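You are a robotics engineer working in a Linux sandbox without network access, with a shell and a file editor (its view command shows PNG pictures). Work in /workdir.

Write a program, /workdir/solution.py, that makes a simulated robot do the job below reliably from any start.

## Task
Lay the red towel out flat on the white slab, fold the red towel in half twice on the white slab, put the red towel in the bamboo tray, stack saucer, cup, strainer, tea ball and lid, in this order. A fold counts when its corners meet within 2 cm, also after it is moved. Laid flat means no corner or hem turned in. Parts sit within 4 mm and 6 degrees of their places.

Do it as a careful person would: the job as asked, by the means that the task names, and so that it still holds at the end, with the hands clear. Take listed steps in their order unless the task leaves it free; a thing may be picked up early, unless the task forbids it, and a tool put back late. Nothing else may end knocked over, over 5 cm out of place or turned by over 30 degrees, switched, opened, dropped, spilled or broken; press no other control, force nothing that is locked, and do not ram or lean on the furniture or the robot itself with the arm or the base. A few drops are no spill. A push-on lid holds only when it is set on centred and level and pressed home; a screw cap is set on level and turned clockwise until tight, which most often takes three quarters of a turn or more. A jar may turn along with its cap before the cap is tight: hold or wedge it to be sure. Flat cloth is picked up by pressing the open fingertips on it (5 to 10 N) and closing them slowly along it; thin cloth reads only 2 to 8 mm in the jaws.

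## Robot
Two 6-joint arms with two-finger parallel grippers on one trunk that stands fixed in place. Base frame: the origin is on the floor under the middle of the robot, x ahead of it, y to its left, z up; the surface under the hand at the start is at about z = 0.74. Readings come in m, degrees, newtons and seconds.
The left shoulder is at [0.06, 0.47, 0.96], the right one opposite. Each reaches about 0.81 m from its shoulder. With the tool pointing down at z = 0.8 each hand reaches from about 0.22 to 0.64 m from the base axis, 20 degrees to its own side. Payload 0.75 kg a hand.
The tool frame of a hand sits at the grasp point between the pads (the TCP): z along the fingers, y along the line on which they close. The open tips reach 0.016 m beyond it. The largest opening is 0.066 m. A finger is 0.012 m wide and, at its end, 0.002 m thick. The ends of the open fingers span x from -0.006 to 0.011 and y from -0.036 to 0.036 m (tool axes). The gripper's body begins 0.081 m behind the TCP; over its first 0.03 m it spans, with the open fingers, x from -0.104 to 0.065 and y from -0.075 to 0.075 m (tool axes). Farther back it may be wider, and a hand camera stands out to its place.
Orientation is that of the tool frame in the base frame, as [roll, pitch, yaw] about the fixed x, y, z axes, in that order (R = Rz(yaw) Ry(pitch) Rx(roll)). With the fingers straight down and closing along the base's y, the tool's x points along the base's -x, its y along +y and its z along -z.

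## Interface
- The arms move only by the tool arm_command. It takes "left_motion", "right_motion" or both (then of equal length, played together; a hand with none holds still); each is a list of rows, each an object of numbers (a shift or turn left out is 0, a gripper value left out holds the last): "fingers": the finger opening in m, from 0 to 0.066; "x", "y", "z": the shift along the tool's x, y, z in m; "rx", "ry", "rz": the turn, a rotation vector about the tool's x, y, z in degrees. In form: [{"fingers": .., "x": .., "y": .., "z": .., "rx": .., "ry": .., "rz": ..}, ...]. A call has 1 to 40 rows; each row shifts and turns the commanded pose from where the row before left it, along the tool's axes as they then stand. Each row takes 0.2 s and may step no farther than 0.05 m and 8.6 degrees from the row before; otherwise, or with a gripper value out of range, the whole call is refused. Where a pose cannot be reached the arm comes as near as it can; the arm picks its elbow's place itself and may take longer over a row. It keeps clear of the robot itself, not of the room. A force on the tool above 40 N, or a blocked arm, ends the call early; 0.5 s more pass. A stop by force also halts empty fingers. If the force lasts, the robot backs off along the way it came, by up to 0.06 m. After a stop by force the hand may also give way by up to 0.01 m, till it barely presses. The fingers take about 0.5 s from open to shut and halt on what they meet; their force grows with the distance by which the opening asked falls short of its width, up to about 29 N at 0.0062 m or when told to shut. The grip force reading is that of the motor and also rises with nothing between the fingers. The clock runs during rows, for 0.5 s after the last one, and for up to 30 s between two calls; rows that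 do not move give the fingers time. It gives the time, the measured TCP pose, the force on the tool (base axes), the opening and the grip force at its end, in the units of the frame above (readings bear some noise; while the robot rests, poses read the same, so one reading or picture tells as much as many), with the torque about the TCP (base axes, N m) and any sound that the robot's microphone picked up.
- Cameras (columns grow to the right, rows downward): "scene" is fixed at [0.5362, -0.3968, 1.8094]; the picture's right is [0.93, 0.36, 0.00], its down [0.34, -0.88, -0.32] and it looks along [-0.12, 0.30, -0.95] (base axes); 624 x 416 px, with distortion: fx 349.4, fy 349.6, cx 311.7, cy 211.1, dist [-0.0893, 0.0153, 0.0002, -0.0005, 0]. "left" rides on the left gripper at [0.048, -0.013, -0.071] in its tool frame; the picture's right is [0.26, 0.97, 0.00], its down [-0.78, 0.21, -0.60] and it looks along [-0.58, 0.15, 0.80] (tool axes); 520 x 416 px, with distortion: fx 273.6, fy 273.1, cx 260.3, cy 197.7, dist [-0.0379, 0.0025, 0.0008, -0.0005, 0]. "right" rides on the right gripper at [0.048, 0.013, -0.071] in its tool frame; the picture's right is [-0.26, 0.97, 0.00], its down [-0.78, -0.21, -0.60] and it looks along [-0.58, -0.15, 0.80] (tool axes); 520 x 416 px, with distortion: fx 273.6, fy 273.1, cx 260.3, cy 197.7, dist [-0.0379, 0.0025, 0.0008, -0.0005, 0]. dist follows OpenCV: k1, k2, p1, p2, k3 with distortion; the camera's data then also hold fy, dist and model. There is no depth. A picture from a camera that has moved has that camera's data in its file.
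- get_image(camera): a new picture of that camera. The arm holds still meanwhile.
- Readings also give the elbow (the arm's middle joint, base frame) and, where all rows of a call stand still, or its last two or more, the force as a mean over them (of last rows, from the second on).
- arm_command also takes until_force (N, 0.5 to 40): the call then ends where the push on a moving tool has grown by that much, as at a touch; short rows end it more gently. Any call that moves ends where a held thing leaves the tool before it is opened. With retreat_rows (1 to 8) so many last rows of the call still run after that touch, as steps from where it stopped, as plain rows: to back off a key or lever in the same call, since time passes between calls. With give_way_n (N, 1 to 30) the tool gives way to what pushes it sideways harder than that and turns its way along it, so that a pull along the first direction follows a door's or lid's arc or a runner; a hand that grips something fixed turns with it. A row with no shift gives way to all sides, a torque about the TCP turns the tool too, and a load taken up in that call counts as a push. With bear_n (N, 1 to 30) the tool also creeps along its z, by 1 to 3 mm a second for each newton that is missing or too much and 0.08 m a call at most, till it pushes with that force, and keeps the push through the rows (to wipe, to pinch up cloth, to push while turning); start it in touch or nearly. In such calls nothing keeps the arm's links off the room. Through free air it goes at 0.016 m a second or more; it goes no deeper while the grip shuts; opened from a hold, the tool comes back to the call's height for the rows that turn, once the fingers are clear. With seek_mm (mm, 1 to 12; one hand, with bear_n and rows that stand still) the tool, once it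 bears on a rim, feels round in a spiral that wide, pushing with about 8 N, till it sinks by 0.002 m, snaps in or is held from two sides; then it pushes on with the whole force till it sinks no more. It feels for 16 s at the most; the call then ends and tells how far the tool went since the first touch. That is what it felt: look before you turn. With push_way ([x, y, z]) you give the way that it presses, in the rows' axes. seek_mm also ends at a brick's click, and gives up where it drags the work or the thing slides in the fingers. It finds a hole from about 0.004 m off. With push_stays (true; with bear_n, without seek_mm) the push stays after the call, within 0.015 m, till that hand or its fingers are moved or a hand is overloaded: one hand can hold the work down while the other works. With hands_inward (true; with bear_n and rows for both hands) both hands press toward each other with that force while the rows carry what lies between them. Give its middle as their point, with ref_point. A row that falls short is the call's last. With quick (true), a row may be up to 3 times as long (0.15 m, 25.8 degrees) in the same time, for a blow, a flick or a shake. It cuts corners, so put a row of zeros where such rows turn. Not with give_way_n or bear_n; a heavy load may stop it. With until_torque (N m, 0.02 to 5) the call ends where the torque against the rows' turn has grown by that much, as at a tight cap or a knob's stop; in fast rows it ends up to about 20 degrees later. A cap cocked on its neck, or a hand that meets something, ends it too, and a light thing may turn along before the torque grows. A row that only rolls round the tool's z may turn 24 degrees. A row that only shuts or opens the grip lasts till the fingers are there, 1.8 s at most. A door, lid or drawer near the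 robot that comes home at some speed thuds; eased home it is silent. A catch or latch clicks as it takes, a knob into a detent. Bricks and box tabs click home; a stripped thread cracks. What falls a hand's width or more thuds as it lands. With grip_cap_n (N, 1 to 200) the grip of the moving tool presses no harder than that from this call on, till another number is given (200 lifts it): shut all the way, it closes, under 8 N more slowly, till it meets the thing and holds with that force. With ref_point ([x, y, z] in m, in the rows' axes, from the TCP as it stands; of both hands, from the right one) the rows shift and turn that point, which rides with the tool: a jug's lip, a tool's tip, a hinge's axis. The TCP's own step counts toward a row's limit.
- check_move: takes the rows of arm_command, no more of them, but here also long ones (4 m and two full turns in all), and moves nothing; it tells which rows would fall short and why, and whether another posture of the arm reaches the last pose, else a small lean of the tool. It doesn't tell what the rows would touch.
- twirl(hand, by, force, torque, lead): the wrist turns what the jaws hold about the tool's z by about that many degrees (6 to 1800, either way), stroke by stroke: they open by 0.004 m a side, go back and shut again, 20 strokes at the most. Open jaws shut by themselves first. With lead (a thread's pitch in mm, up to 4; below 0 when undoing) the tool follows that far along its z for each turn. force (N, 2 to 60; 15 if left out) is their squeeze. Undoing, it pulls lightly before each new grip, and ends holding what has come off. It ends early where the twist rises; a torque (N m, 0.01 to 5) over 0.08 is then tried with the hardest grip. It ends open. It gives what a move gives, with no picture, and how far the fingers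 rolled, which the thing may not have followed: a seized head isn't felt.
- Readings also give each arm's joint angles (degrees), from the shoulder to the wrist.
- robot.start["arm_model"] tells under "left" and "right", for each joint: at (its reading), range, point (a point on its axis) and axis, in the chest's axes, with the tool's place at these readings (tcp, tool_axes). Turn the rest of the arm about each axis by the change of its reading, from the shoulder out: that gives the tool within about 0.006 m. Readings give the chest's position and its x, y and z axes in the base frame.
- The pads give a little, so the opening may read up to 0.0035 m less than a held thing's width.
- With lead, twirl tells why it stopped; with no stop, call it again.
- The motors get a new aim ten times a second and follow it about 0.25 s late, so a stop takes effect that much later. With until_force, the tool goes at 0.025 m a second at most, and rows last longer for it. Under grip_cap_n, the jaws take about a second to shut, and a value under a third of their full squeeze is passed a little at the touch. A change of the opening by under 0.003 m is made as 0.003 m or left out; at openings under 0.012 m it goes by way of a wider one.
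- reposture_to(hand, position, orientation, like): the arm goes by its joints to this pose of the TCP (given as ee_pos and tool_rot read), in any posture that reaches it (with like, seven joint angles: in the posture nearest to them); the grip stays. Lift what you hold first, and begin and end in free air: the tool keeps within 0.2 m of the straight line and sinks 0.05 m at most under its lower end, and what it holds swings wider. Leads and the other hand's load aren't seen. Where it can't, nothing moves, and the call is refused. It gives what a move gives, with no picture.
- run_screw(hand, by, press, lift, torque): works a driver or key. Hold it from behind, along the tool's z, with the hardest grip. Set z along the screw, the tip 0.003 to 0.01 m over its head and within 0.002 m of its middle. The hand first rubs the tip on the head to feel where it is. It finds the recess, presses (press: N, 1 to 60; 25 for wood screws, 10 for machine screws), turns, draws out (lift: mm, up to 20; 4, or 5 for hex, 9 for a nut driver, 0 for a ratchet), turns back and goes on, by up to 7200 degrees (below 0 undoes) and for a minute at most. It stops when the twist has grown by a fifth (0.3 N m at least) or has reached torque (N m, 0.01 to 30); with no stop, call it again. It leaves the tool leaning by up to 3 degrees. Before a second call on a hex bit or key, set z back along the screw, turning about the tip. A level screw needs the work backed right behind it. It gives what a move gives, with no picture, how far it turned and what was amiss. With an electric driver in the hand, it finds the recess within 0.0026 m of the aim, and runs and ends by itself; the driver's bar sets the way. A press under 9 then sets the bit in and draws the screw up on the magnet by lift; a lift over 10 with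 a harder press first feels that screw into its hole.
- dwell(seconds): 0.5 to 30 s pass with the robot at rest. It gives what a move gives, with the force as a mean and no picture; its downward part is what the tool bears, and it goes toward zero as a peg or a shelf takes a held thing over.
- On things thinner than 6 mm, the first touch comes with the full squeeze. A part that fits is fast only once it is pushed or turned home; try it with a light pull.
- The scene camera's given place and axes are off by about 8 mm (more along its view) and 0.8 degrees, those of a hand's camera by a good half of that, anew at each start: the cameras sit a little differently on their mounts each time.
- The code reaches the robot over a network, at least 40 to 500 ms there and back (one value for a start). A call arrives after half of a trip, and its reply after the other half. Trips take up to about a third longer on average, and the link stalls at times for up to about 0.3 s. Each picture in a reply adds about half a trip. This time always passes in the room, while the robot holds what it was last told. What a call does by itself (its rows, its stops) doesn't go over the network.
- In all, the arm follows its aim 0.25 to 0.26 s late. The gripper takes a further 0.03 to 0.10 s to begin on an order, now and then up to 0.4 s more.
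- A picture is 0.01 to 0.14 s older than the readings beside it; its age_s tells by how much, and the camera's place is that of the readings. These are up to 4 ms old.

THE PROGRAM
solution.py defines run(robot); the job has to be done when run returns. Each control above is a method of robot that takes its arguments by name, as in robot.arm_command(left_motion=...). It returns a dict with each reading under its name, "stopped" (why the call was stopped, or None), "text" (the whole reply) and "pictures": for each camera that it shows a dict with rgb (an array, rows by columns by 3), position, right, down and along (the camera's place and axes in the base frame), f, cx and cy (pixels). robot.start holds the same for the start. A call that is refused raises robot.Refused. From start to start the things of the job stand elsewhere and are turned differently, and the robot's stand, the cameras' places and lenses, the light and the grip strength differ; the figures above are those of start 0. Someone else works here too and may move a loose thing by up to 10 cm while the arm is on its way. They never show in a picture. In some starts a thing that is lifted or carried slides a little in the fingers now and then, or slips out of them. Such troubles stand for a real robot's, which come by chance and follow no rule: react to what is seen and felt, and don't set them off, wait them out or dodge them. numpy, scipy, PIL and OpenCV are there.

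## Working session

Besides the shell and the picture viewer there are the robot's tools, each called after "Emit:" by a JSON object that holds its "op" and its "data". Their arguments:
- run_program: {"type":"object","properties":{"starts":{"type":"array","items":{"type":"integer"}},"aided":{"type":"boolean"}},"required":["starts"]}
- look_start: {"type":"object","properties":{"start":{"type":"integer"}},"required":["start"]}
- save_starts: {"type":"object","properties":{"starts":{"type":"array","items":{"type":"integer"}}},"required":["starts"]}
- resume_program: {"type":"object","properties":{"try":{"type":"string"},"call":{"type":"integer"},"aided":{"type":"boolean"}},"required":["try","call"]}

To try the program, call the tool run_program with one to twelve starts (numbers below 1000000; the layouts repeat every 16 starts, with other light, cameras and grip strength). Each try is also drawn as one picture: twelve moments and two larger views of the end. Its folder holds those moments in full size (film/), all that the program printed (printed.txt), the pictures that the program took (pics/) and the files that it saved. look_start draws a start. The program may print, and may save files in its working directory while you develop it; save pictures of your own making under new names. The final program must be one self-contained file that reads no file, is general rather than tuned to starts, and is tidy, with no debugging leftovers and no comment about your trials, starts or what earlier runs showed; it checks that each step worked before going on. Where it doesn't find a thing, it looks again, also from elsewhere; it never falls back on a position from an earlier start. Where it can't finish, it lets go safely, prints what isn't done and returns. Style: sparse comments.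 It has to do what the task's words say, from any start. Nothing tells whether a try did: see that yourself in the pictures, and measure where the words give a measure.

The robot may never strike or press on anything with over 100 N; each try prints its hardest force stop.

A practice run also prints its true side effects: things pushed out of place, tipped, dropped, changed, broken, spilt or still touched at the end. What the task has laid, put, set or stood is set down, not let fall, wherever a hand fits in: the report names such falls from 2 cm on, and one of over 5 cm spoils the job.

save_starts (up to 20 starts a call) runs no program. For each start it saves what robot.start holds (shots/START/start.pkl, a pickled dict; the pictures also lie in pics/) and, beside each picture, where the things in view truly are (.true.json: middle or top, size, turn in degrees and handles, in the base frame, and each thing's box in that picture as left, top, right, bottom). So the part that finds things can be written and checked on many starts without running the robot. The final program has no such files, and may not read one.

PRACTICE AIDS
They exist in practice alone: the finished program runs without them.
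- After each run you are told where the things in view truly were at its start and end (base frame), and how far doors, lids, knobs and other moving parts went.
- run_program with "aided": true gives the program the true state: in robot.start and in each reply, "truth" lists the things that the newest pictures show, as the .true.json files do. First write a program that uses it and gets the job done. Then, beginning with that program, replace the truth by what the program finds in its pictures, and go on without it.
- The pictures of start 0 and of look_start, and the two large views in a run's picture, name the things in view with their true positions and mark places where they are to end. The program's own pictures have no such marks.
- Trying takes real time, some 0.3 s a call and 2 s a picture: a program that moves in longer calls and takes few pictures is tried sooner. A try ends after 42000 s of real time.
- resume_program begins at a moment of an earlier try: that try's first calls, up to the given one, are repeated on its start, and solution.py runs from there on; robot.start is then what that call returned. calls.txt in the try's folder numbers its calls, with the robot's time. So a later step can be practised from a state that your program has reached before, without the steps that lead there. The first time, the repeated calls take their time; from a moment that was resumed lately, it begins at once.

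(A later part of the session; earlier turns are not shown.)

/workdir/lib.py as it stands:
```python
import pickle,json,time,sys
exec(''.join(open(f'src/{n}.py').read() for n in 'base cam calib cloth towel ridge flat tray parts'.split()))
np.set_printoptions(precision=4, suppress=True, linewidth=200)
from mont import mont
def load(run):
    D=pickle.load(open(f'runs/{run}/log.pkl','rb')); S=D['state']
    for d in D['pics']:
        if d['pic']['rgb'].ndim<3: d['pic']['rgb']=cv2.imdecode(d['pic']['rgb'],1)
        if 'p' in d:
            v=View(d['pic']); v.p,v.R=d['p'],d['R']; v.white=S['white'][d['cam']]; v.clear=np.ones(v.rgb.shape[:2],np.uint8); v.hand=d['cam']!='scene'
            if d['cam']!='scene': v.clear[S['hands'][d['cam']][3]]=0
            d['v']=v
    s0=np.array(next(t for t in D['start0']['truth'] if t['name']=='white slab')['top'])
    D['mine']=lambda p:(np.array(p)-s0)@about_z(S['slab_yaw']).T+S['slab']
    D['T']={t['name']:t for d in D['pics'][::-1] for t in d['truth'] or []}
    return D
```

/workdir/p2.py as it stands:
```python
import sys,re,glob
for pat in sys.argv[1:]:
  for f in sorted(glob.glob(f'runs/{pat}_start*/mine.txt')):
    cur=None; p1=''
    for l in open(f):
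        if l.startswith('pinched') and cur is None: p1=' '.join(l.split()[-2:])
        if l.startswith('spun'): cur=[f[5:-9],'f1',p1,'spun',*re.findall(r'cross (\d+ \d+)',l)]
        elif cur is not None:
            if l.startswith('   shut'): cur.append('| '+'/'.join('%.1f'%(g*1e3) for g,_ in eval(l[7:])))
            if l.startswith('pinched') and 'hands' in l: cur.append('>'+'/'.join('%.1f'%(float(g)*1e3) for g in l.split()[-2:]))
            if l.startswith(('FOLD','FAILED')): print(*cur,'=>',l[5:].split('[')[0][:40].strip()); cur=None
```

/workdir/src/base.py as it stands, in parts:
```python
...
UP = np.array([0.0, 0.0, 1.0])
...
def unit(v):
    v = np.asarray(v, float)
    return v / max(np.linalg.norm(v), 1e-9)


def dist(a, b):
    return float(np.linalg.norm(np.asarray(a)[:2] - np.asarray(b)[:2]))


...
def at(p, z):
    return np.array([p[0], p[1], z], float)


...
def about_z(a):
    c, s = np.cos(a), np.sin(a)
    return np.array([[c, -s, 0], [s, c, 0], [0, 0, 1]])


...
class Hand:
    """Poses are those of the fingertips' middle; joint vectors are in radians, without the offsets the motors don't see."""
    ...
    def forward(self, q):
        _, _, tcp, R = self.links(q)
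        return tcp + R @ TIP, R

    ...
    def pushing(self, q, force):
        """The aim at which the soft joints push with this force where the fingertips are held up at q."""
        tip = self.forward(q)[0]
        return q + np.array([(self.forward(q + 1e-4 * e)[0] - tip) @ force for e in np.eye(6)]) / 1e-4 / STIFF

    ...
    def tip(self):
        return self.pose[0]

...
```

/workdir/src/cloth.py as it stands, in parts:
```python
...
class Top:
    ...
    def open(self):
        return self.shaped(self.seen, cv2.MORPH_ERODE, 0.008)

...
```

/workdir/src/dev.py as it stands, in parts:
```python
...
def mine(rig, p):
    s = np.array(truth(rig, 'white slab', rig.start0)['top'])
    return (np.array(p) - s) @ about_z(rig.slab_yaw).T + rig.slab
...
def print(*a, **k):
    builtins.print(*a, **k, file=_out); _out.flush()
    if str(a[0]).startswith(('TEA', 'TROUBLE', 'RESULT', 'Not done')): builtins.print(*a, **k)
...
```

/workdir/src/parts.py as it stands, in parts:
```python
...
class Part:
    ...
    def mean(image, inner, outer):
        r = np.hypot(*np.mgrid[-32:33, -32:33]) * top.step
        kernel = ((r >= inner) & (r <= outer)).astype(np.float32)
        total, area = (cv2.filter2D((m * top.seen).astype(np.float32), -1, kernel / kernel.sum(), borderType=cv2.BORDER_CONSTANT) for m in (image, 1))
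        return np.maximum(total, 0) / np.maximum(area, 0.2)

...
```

View /workdir/v/m.png

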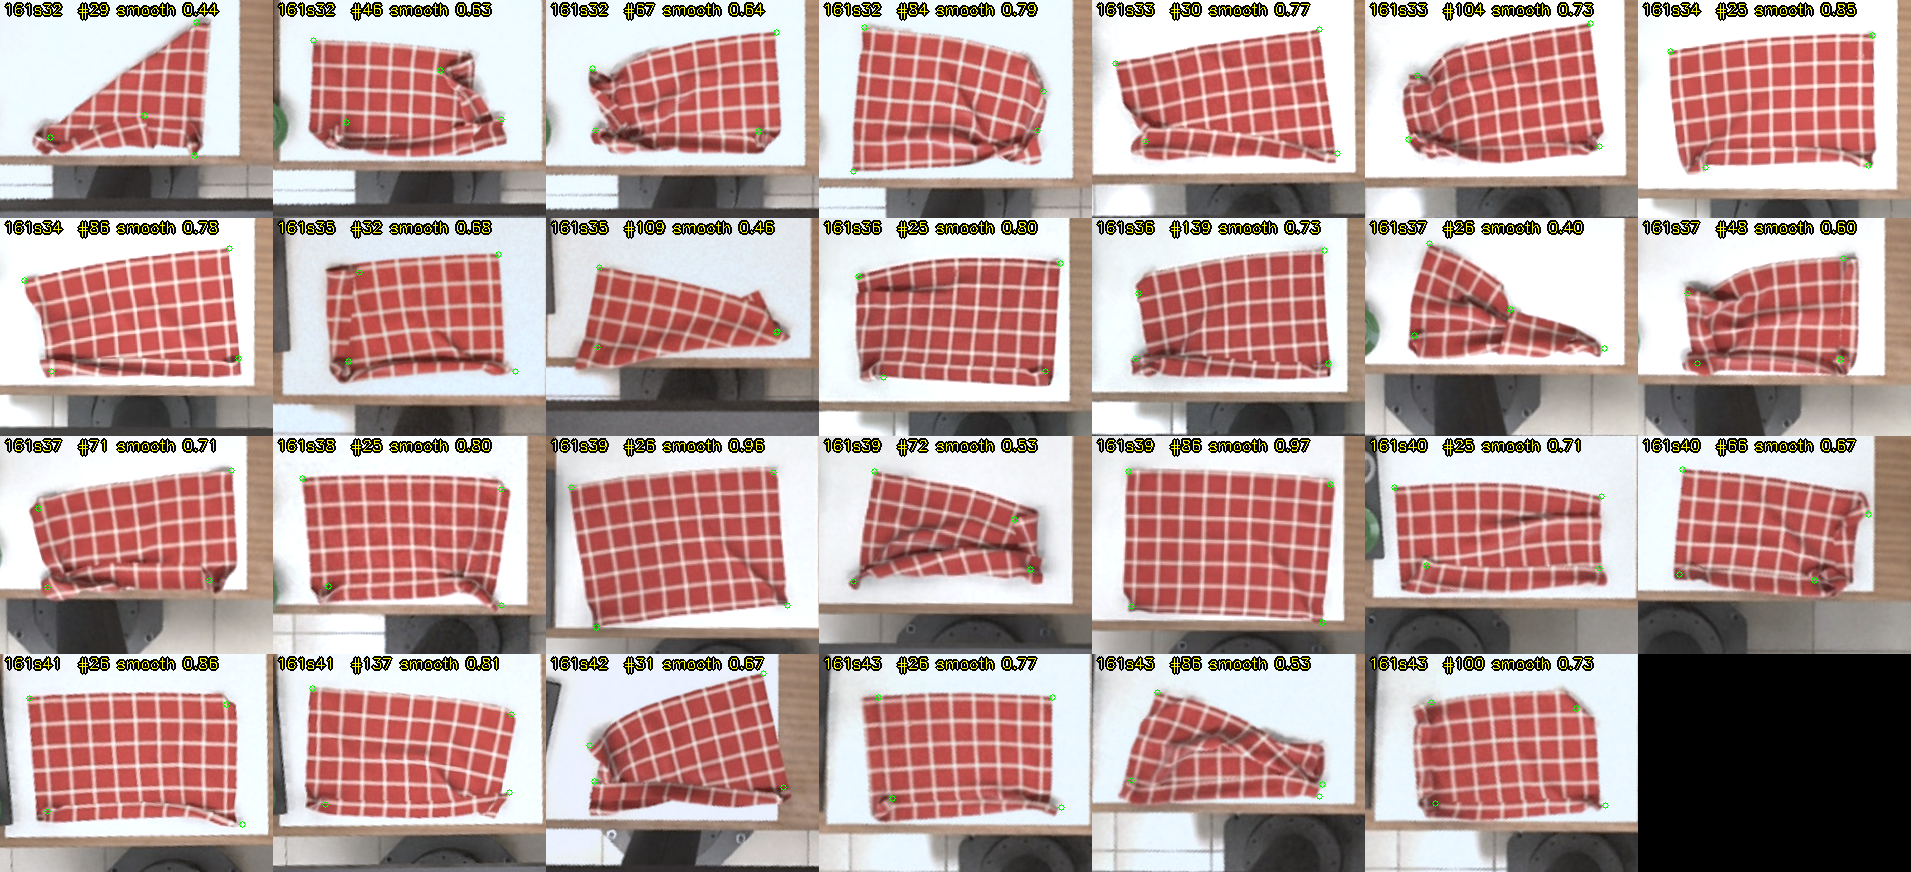

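```bash
cd /workdir && cat hz.py; cat > first2.py <<'E'
import sys,glob,pickle
# indices of pictures following each 'spun' look: first2.py run offsets...
out=[]
for d in sorted(glob.glob(f'runs/{sys.argv[1]}')):
    P=pickle.load(open(d+'/log.pkl','rb'))['pics']; ks=[]
    for i,p in enumerate(P):
        if p['tag']=='spun':
            for tag in sys.argv[2:]:
                t,cam=tag.split(':')
                ks+=[j for j in range(i,min(i+5,len(P))) if P[j]['tag']==t and P[j]['cam'][0]==cam][:1]
    if ks: out.append(d[5:]+':'+','.join(map(str,ks)))
print(' '.join(out))
E
python3 first2.py '161*' 'half shut:l' 'half shut:r'
```

```text
import pickle,sys,os,cv2
from mont import mont
# hz.py run:tag,tag : zoomed right-hand pictures round the fingertips
ims=[];lab=[];S=float(os.environ.get('S',2.2))
for a in sys.argv[1:]:
    r,ks=a.split(':');D=pickle.load(open(f'runs/{r}/log.pkl','rb'))
    for i,d in enumerate(D['pics']):
        if d['tag'] in ks.split(',') and d['cam'] in os.environ.get('CAM','right'):
            im=cv2.imdecode(d['pic']['rgb'],1)[::-1,::-1,::-1][190:340,150:370]
            ims.append(cv2.resize(im,None,fx=S,fy=S,interpolation=cv2.INTER_CUBIC));lab.append('%s #%d %s'%(r[:3]+r[9:].join('s '),i,d['tag']))
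mont(ims,'v/m.png',int(os.environ.get('C',3)),1,labels=lab)
```

```bash
cd /workdir && sed -i "s/p\['tag'\]=='spun'/p['tag']=='second_fold'/" first2.py; cat raw.py; W=440 C=4 python3 raw.py $(python3 first2.py '161_start3[2-8]' 'half shut:l' 'half shut:r')
```

```text
import pickle,sys,os,cv2
from mont import mont
# raw.py run:tag,tag|i ... : raw pictures
ims=[];lab=[];W=int(os.environ.get('W',380))
for a in sys.argv[1:]:
    r,ks=a.split(':');D=pickle.load(open(f'runs/{r}/log.pkl','rb'))
    for k in ks.split(','):
        for i in ([int(k)] if k.lstrip('-').isdigit() else [i for i,d in enumerate(D['pics']) if d['tag']==k and d['cam']!='scene']):
            d=D['pics'][i];im=d['pic']['rgb']
            if im.ndim<3: im=cv2.imdecode(im,1)
            im=im[...,::-1] if d['cam']=='scene' else im[::-1,::-1,::-1]
            ims.append(cv2.resize(im,(W,W*4//5),interpolation=cv2.INTER_AREA));lab.append('%s #%d %s'%(r[:3]+r[9:].join('s '),i,d['tag']))
mont(ims,'v/m.png',int(os.environ.get('C',4)),1,labels=lab)
```

View /workdir/v/m.png

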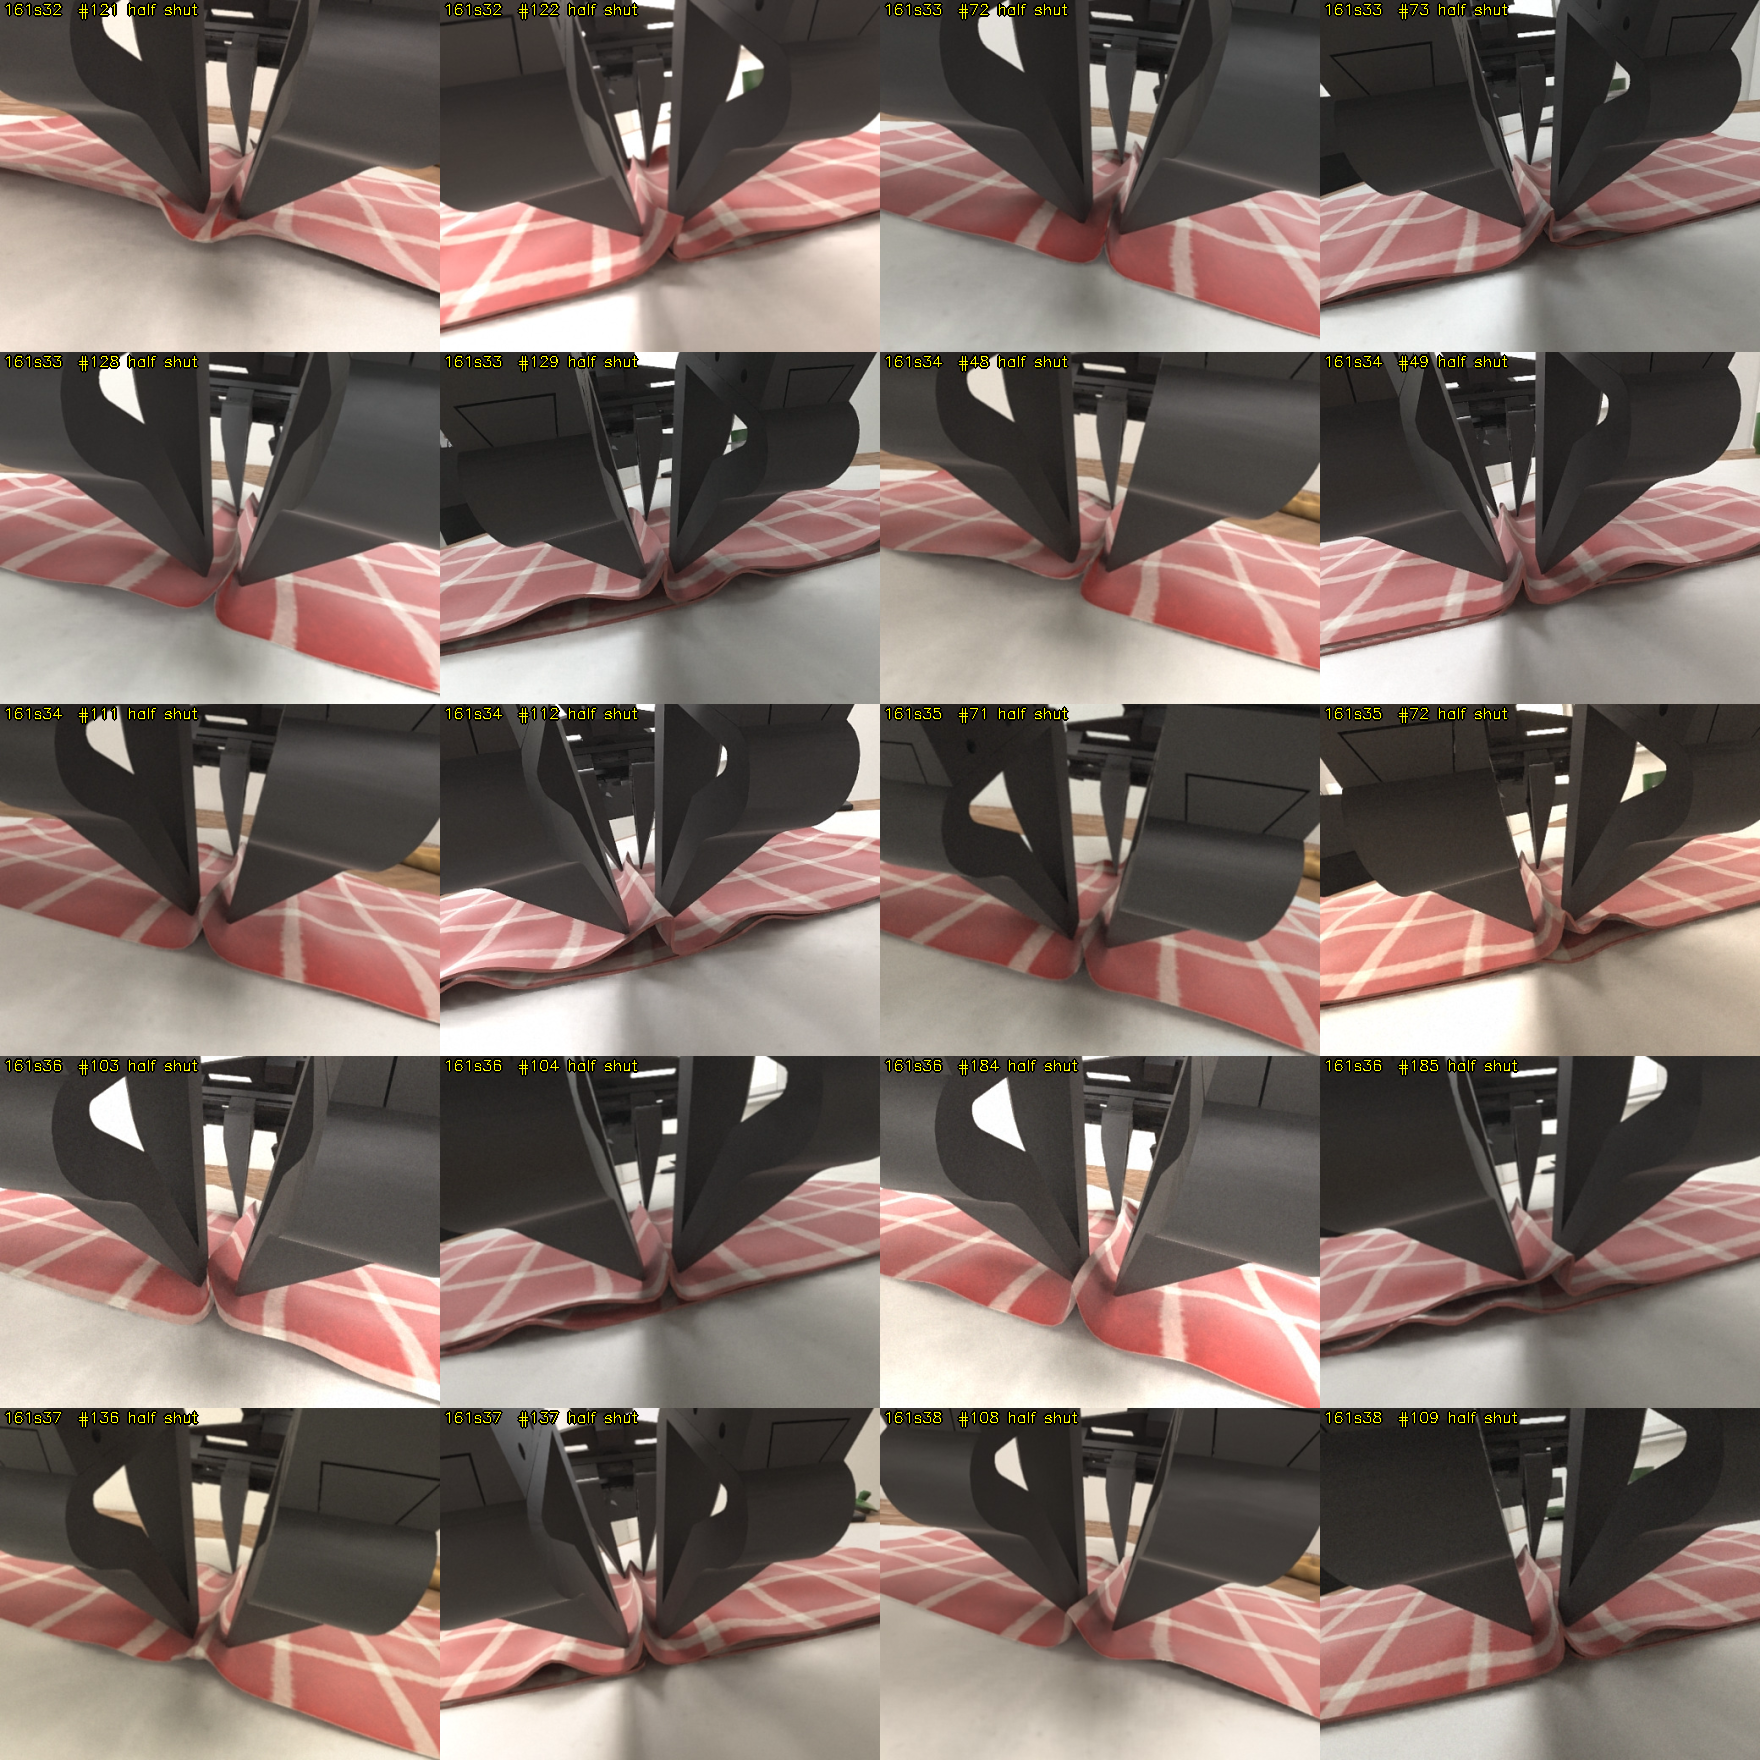

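```bash
cd /workdir && cat > p3.py <<'E'
from lib import *
import glob
for pat in sys.argv[1:]:
  for d in sorted(glob.glob(f'runs/{pat}')):
    D=pickle.load(open(d+'/log.pkl','rb')); P,M,S=D['pics'],D['moves'],D['state']
    H={n:Hand(n,D['start0']) for n in('left','right')}
    for n,h in H.items(): h.offset,h.shift=S['hands'][n][:2]
    s0=np.array(next(t for t in D['start0']['truth'] if t['name']=='white slab')['top']); mine=lambda p:(np.array(p)-s0)@about_z(S['slab_yaw']).T+S['slab']
    for i,p in enumerate(P):
        if p['tag']=='second_fold':
            js=[j for j in range(i,min(i+5,len(P))) if P[j]['tag']=='half shut']
            if not js: continue
            c=P[js[0]]['call']; m=M[c-1]; o=''
            C=mine(next(t for t in p['truth'] if t['name']=='red towel')['own_corners'])
            for n,h in H.items():
                q=m[n]['q']; tip,R=h.forward(q+h.offset); aim=h.forward(m[n]['aim']+h.offset)[0]
                comp=tip[2]-h.forward(h.pushing(q,-UP)+h.offset)[0][2]
                u=unit(at(R[:,1],0)); w=np.cross(UP,u)
                o+=' %s z %.1f N %.1f Fz %.1f roll %.1f along %.0f in %.0f gap %.1f |'%(n[0],(tip[2]-S['table'])*1e3,(tip[2]-aim[2])/comp,m[n]['F'][2],np.degrees(R[2,1]),(tip-C.mean(0))@u*1e3,abs((tip-C.mean(0))@w)*1e3,M[c][n]['gap']*1e3)
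            print(d[5:],o,'len %.0f'%(max(dist(a,b) for a in C for b in C)*1e3))
E
python3 p3.py '161*' '158*' '15[56]_*' | awk '{print $(NF-3), $0}' | sort -n | cut -d' ' -f2-
```

```text
161_start34  l z 3.3 N 4.0 Fz 10.8 roll -0.3 along 3 in 111 gap 5.1 | r z 4.3 N 4.3 Fz 16.6 roll 0.3 along -1 in 24 gap 2.0 | len 395
161_start33  l z 4.0 N 4.2 Fz 10.2 roll 0.2 along 2 in 112 gap 2.4 | r z 5.5 N 4.6 Fz 16.1 roll -0.3 along -3 in 24 gap 2.1 | len 401
161_start35  l z 3.9 N 4.2 Fz 12.3 roll -0.0 along 7 in 110 gap 4.9 | r z 5.0 N 4.5 Fz 11.2 roll -0.4 along -2 in 20 gap 2.3 | len 396
161_start36  l z 4.3 N 4.3 Fz 11.4 roll -0.1 along -0 in 111 gap 4.9 | r z 5.1 N 4.5 Fz 15.6 roll -0.2 along 0 in 23 gap 2.3 | len 399
161_start36  l z 4.5 N 4.4 Fz 13.3 roll 0.3 along 1 in 113 gap 1.9 | r z 5.2 N 4.6 Fz 18.2 roll -0.1 along 1 in 21 gap 2.3 | len 396
161_start43  l z 5.3 N 4.5 Fz 13.1 roll -0.3 along 1 in 111 gap 5.5 | r z 5.4 N 4.7 Fz 11.2 roll -0.4 along 1 in 20 gap 2.4 | len 398
161_start40  l z 4.5 N 4.4 Fz 8.8 roll -0.1 along 6 in 108 gap 5.0 | r z 4.6 N 4.4 Fz 12.7 roll -0.1 along -2 in 18 gap 2.5 | len 391
161_start41  l z 4.5 N 4.4 Fz 14.4 roll 0.1 along 6 in 114 gap 5.3 | r z 4.6 N 4.4 Fz 15.5 roll -0.3 along -1 in 25 gap 2.6 | len 394
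158_start14  l z 3.9 N 4.2 Fz 12.4 roll -0.0 along -1 in 107 gap 5.4 | r z 5.8 N 4.8 Fz 15.9 roll -0.3 along 6 in 20 gap 2.8 | len 396
161_start43  l z 5.6 N 4.6 Fz 9.7 roll -0.1 along -0 in 112 gap 1.8 | r z 5.2 N 4.5 Fz 13.6 roll -0.6 along -1 in 19 gap 2.9 | len 402
158_start15  l z 4.8 N 4.4 Fz 14.7 roll -0.0 along -1 in 105 gap 2.2 | r z 5.2 N 4.6 Fz 16.9 roll -0.0 along 1 in 17 gap 3.1 | len 391
158_start22  l z 4.9 N 4.5 Fz 14.1 roll -0.2 along -1 in 109 gap 4.4 | r z 4.0 N 4.2 Fz 15.5 roll 0.2 along 1 in 21 gap 3.2 | len 393
161_start41  l z 4.5 N 4.4 Fz 7.8 roll 0.1 along 4 in 115 gap 3.3 | r z 4.7 N 4.4 Fz 14.8 roll 0.3 along -1 in 20 gap 3.3 | len 400
161_start42  l z 4.7 N 4.4 Fz 9.9 roll -0.0 along 4 in 106 gap 5.2 | r z 5.2 N 4.6 Fz 15.2 roll -0.7 along -1 in 16 gap 3.3 | len 395
161_start33  l z 3.6 N 4.1 Fz 14.3 roll -0.2 along 2 in 112 gap 5.0 | r z 5.7 N 4.7 Fz 15.3 roll -0.4 along -0 in 22 gap 3.7 | len 398
161_start32  l z 4.2 N 4.3 Fz 10.8 roll -0.1 along 5 in 112 gap 1.9 | r z 4.0 N 4.2 Fz 18.6 roll 0.3 along -0 in 25 gap 4.1 | len 393
161_start34  l z 3.6 N 4.1 Fz 11.2 roll 0.2 along 2 in 111 gap 2.0 | r z 4.5 N 4.4 Fz 12.0 roll -0.3 along -2 in 22 gap 4.3 | len 391
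161_start37  l z 4.2 N 4.3 Fz 9.9 roll -0.5 along -4 in 113 gap 2.0 | r z 6.5 N 5.0 Fz 13.2 roll -0.3 along 4 in 23 gap 4.3 | len 395
161_start38  l z 5.7 N 4.6 Fz 12.5 roll -0.3 along 4 in 110 gap 5.0 | r z 4.6 N 4.4 Fz 14.3 roll 0.2 along 1 in 24 gap 4.3 | len 396
158_start18  l z 3.8 N 4.2 Fz 8.8 roll -0.1 along 2 in 113 gap 4.1 | r z 4.3 N 4.3 Fz 18.4 roll -0.1 along 0 in 23 gap 4.9 | len 398
156_start2  l z 4.4 N 4.3 Fz 13.8 roll -0.2 along 8 in 109 gap 5.8 | r z 4.6 N 4.4 Fz 17.1 roll -0.2 along -5 in 22 gap 5.2 | len 394
158_start20  l z 4.6 N 4.4 Fz 10.0 roll -0.2 along 2 in 110 gap 3.6 | r z 5.8 N 4.8 Fz 10.3 roll -0.1 along -0 in 20 gap 5.2 | len 395
158_start17  l z 5.3 N 4.5 Fz 12.1 roll -0.1 along 0 in 107 gap 6.2 | r z 5.5 N 4.7 Fz 15.7 roll 0.2 along 3 in 22 gap 6.2 | len 397
161_start39  l z 5.4 N 4.6 Fz 12.5 roll -0.3 along 1 in 107 gap 1.9 | r z 4.6 N 4.4 Fz 10.0 roll -0.2 along 2 in 15 gap 10.5 | len 393
```

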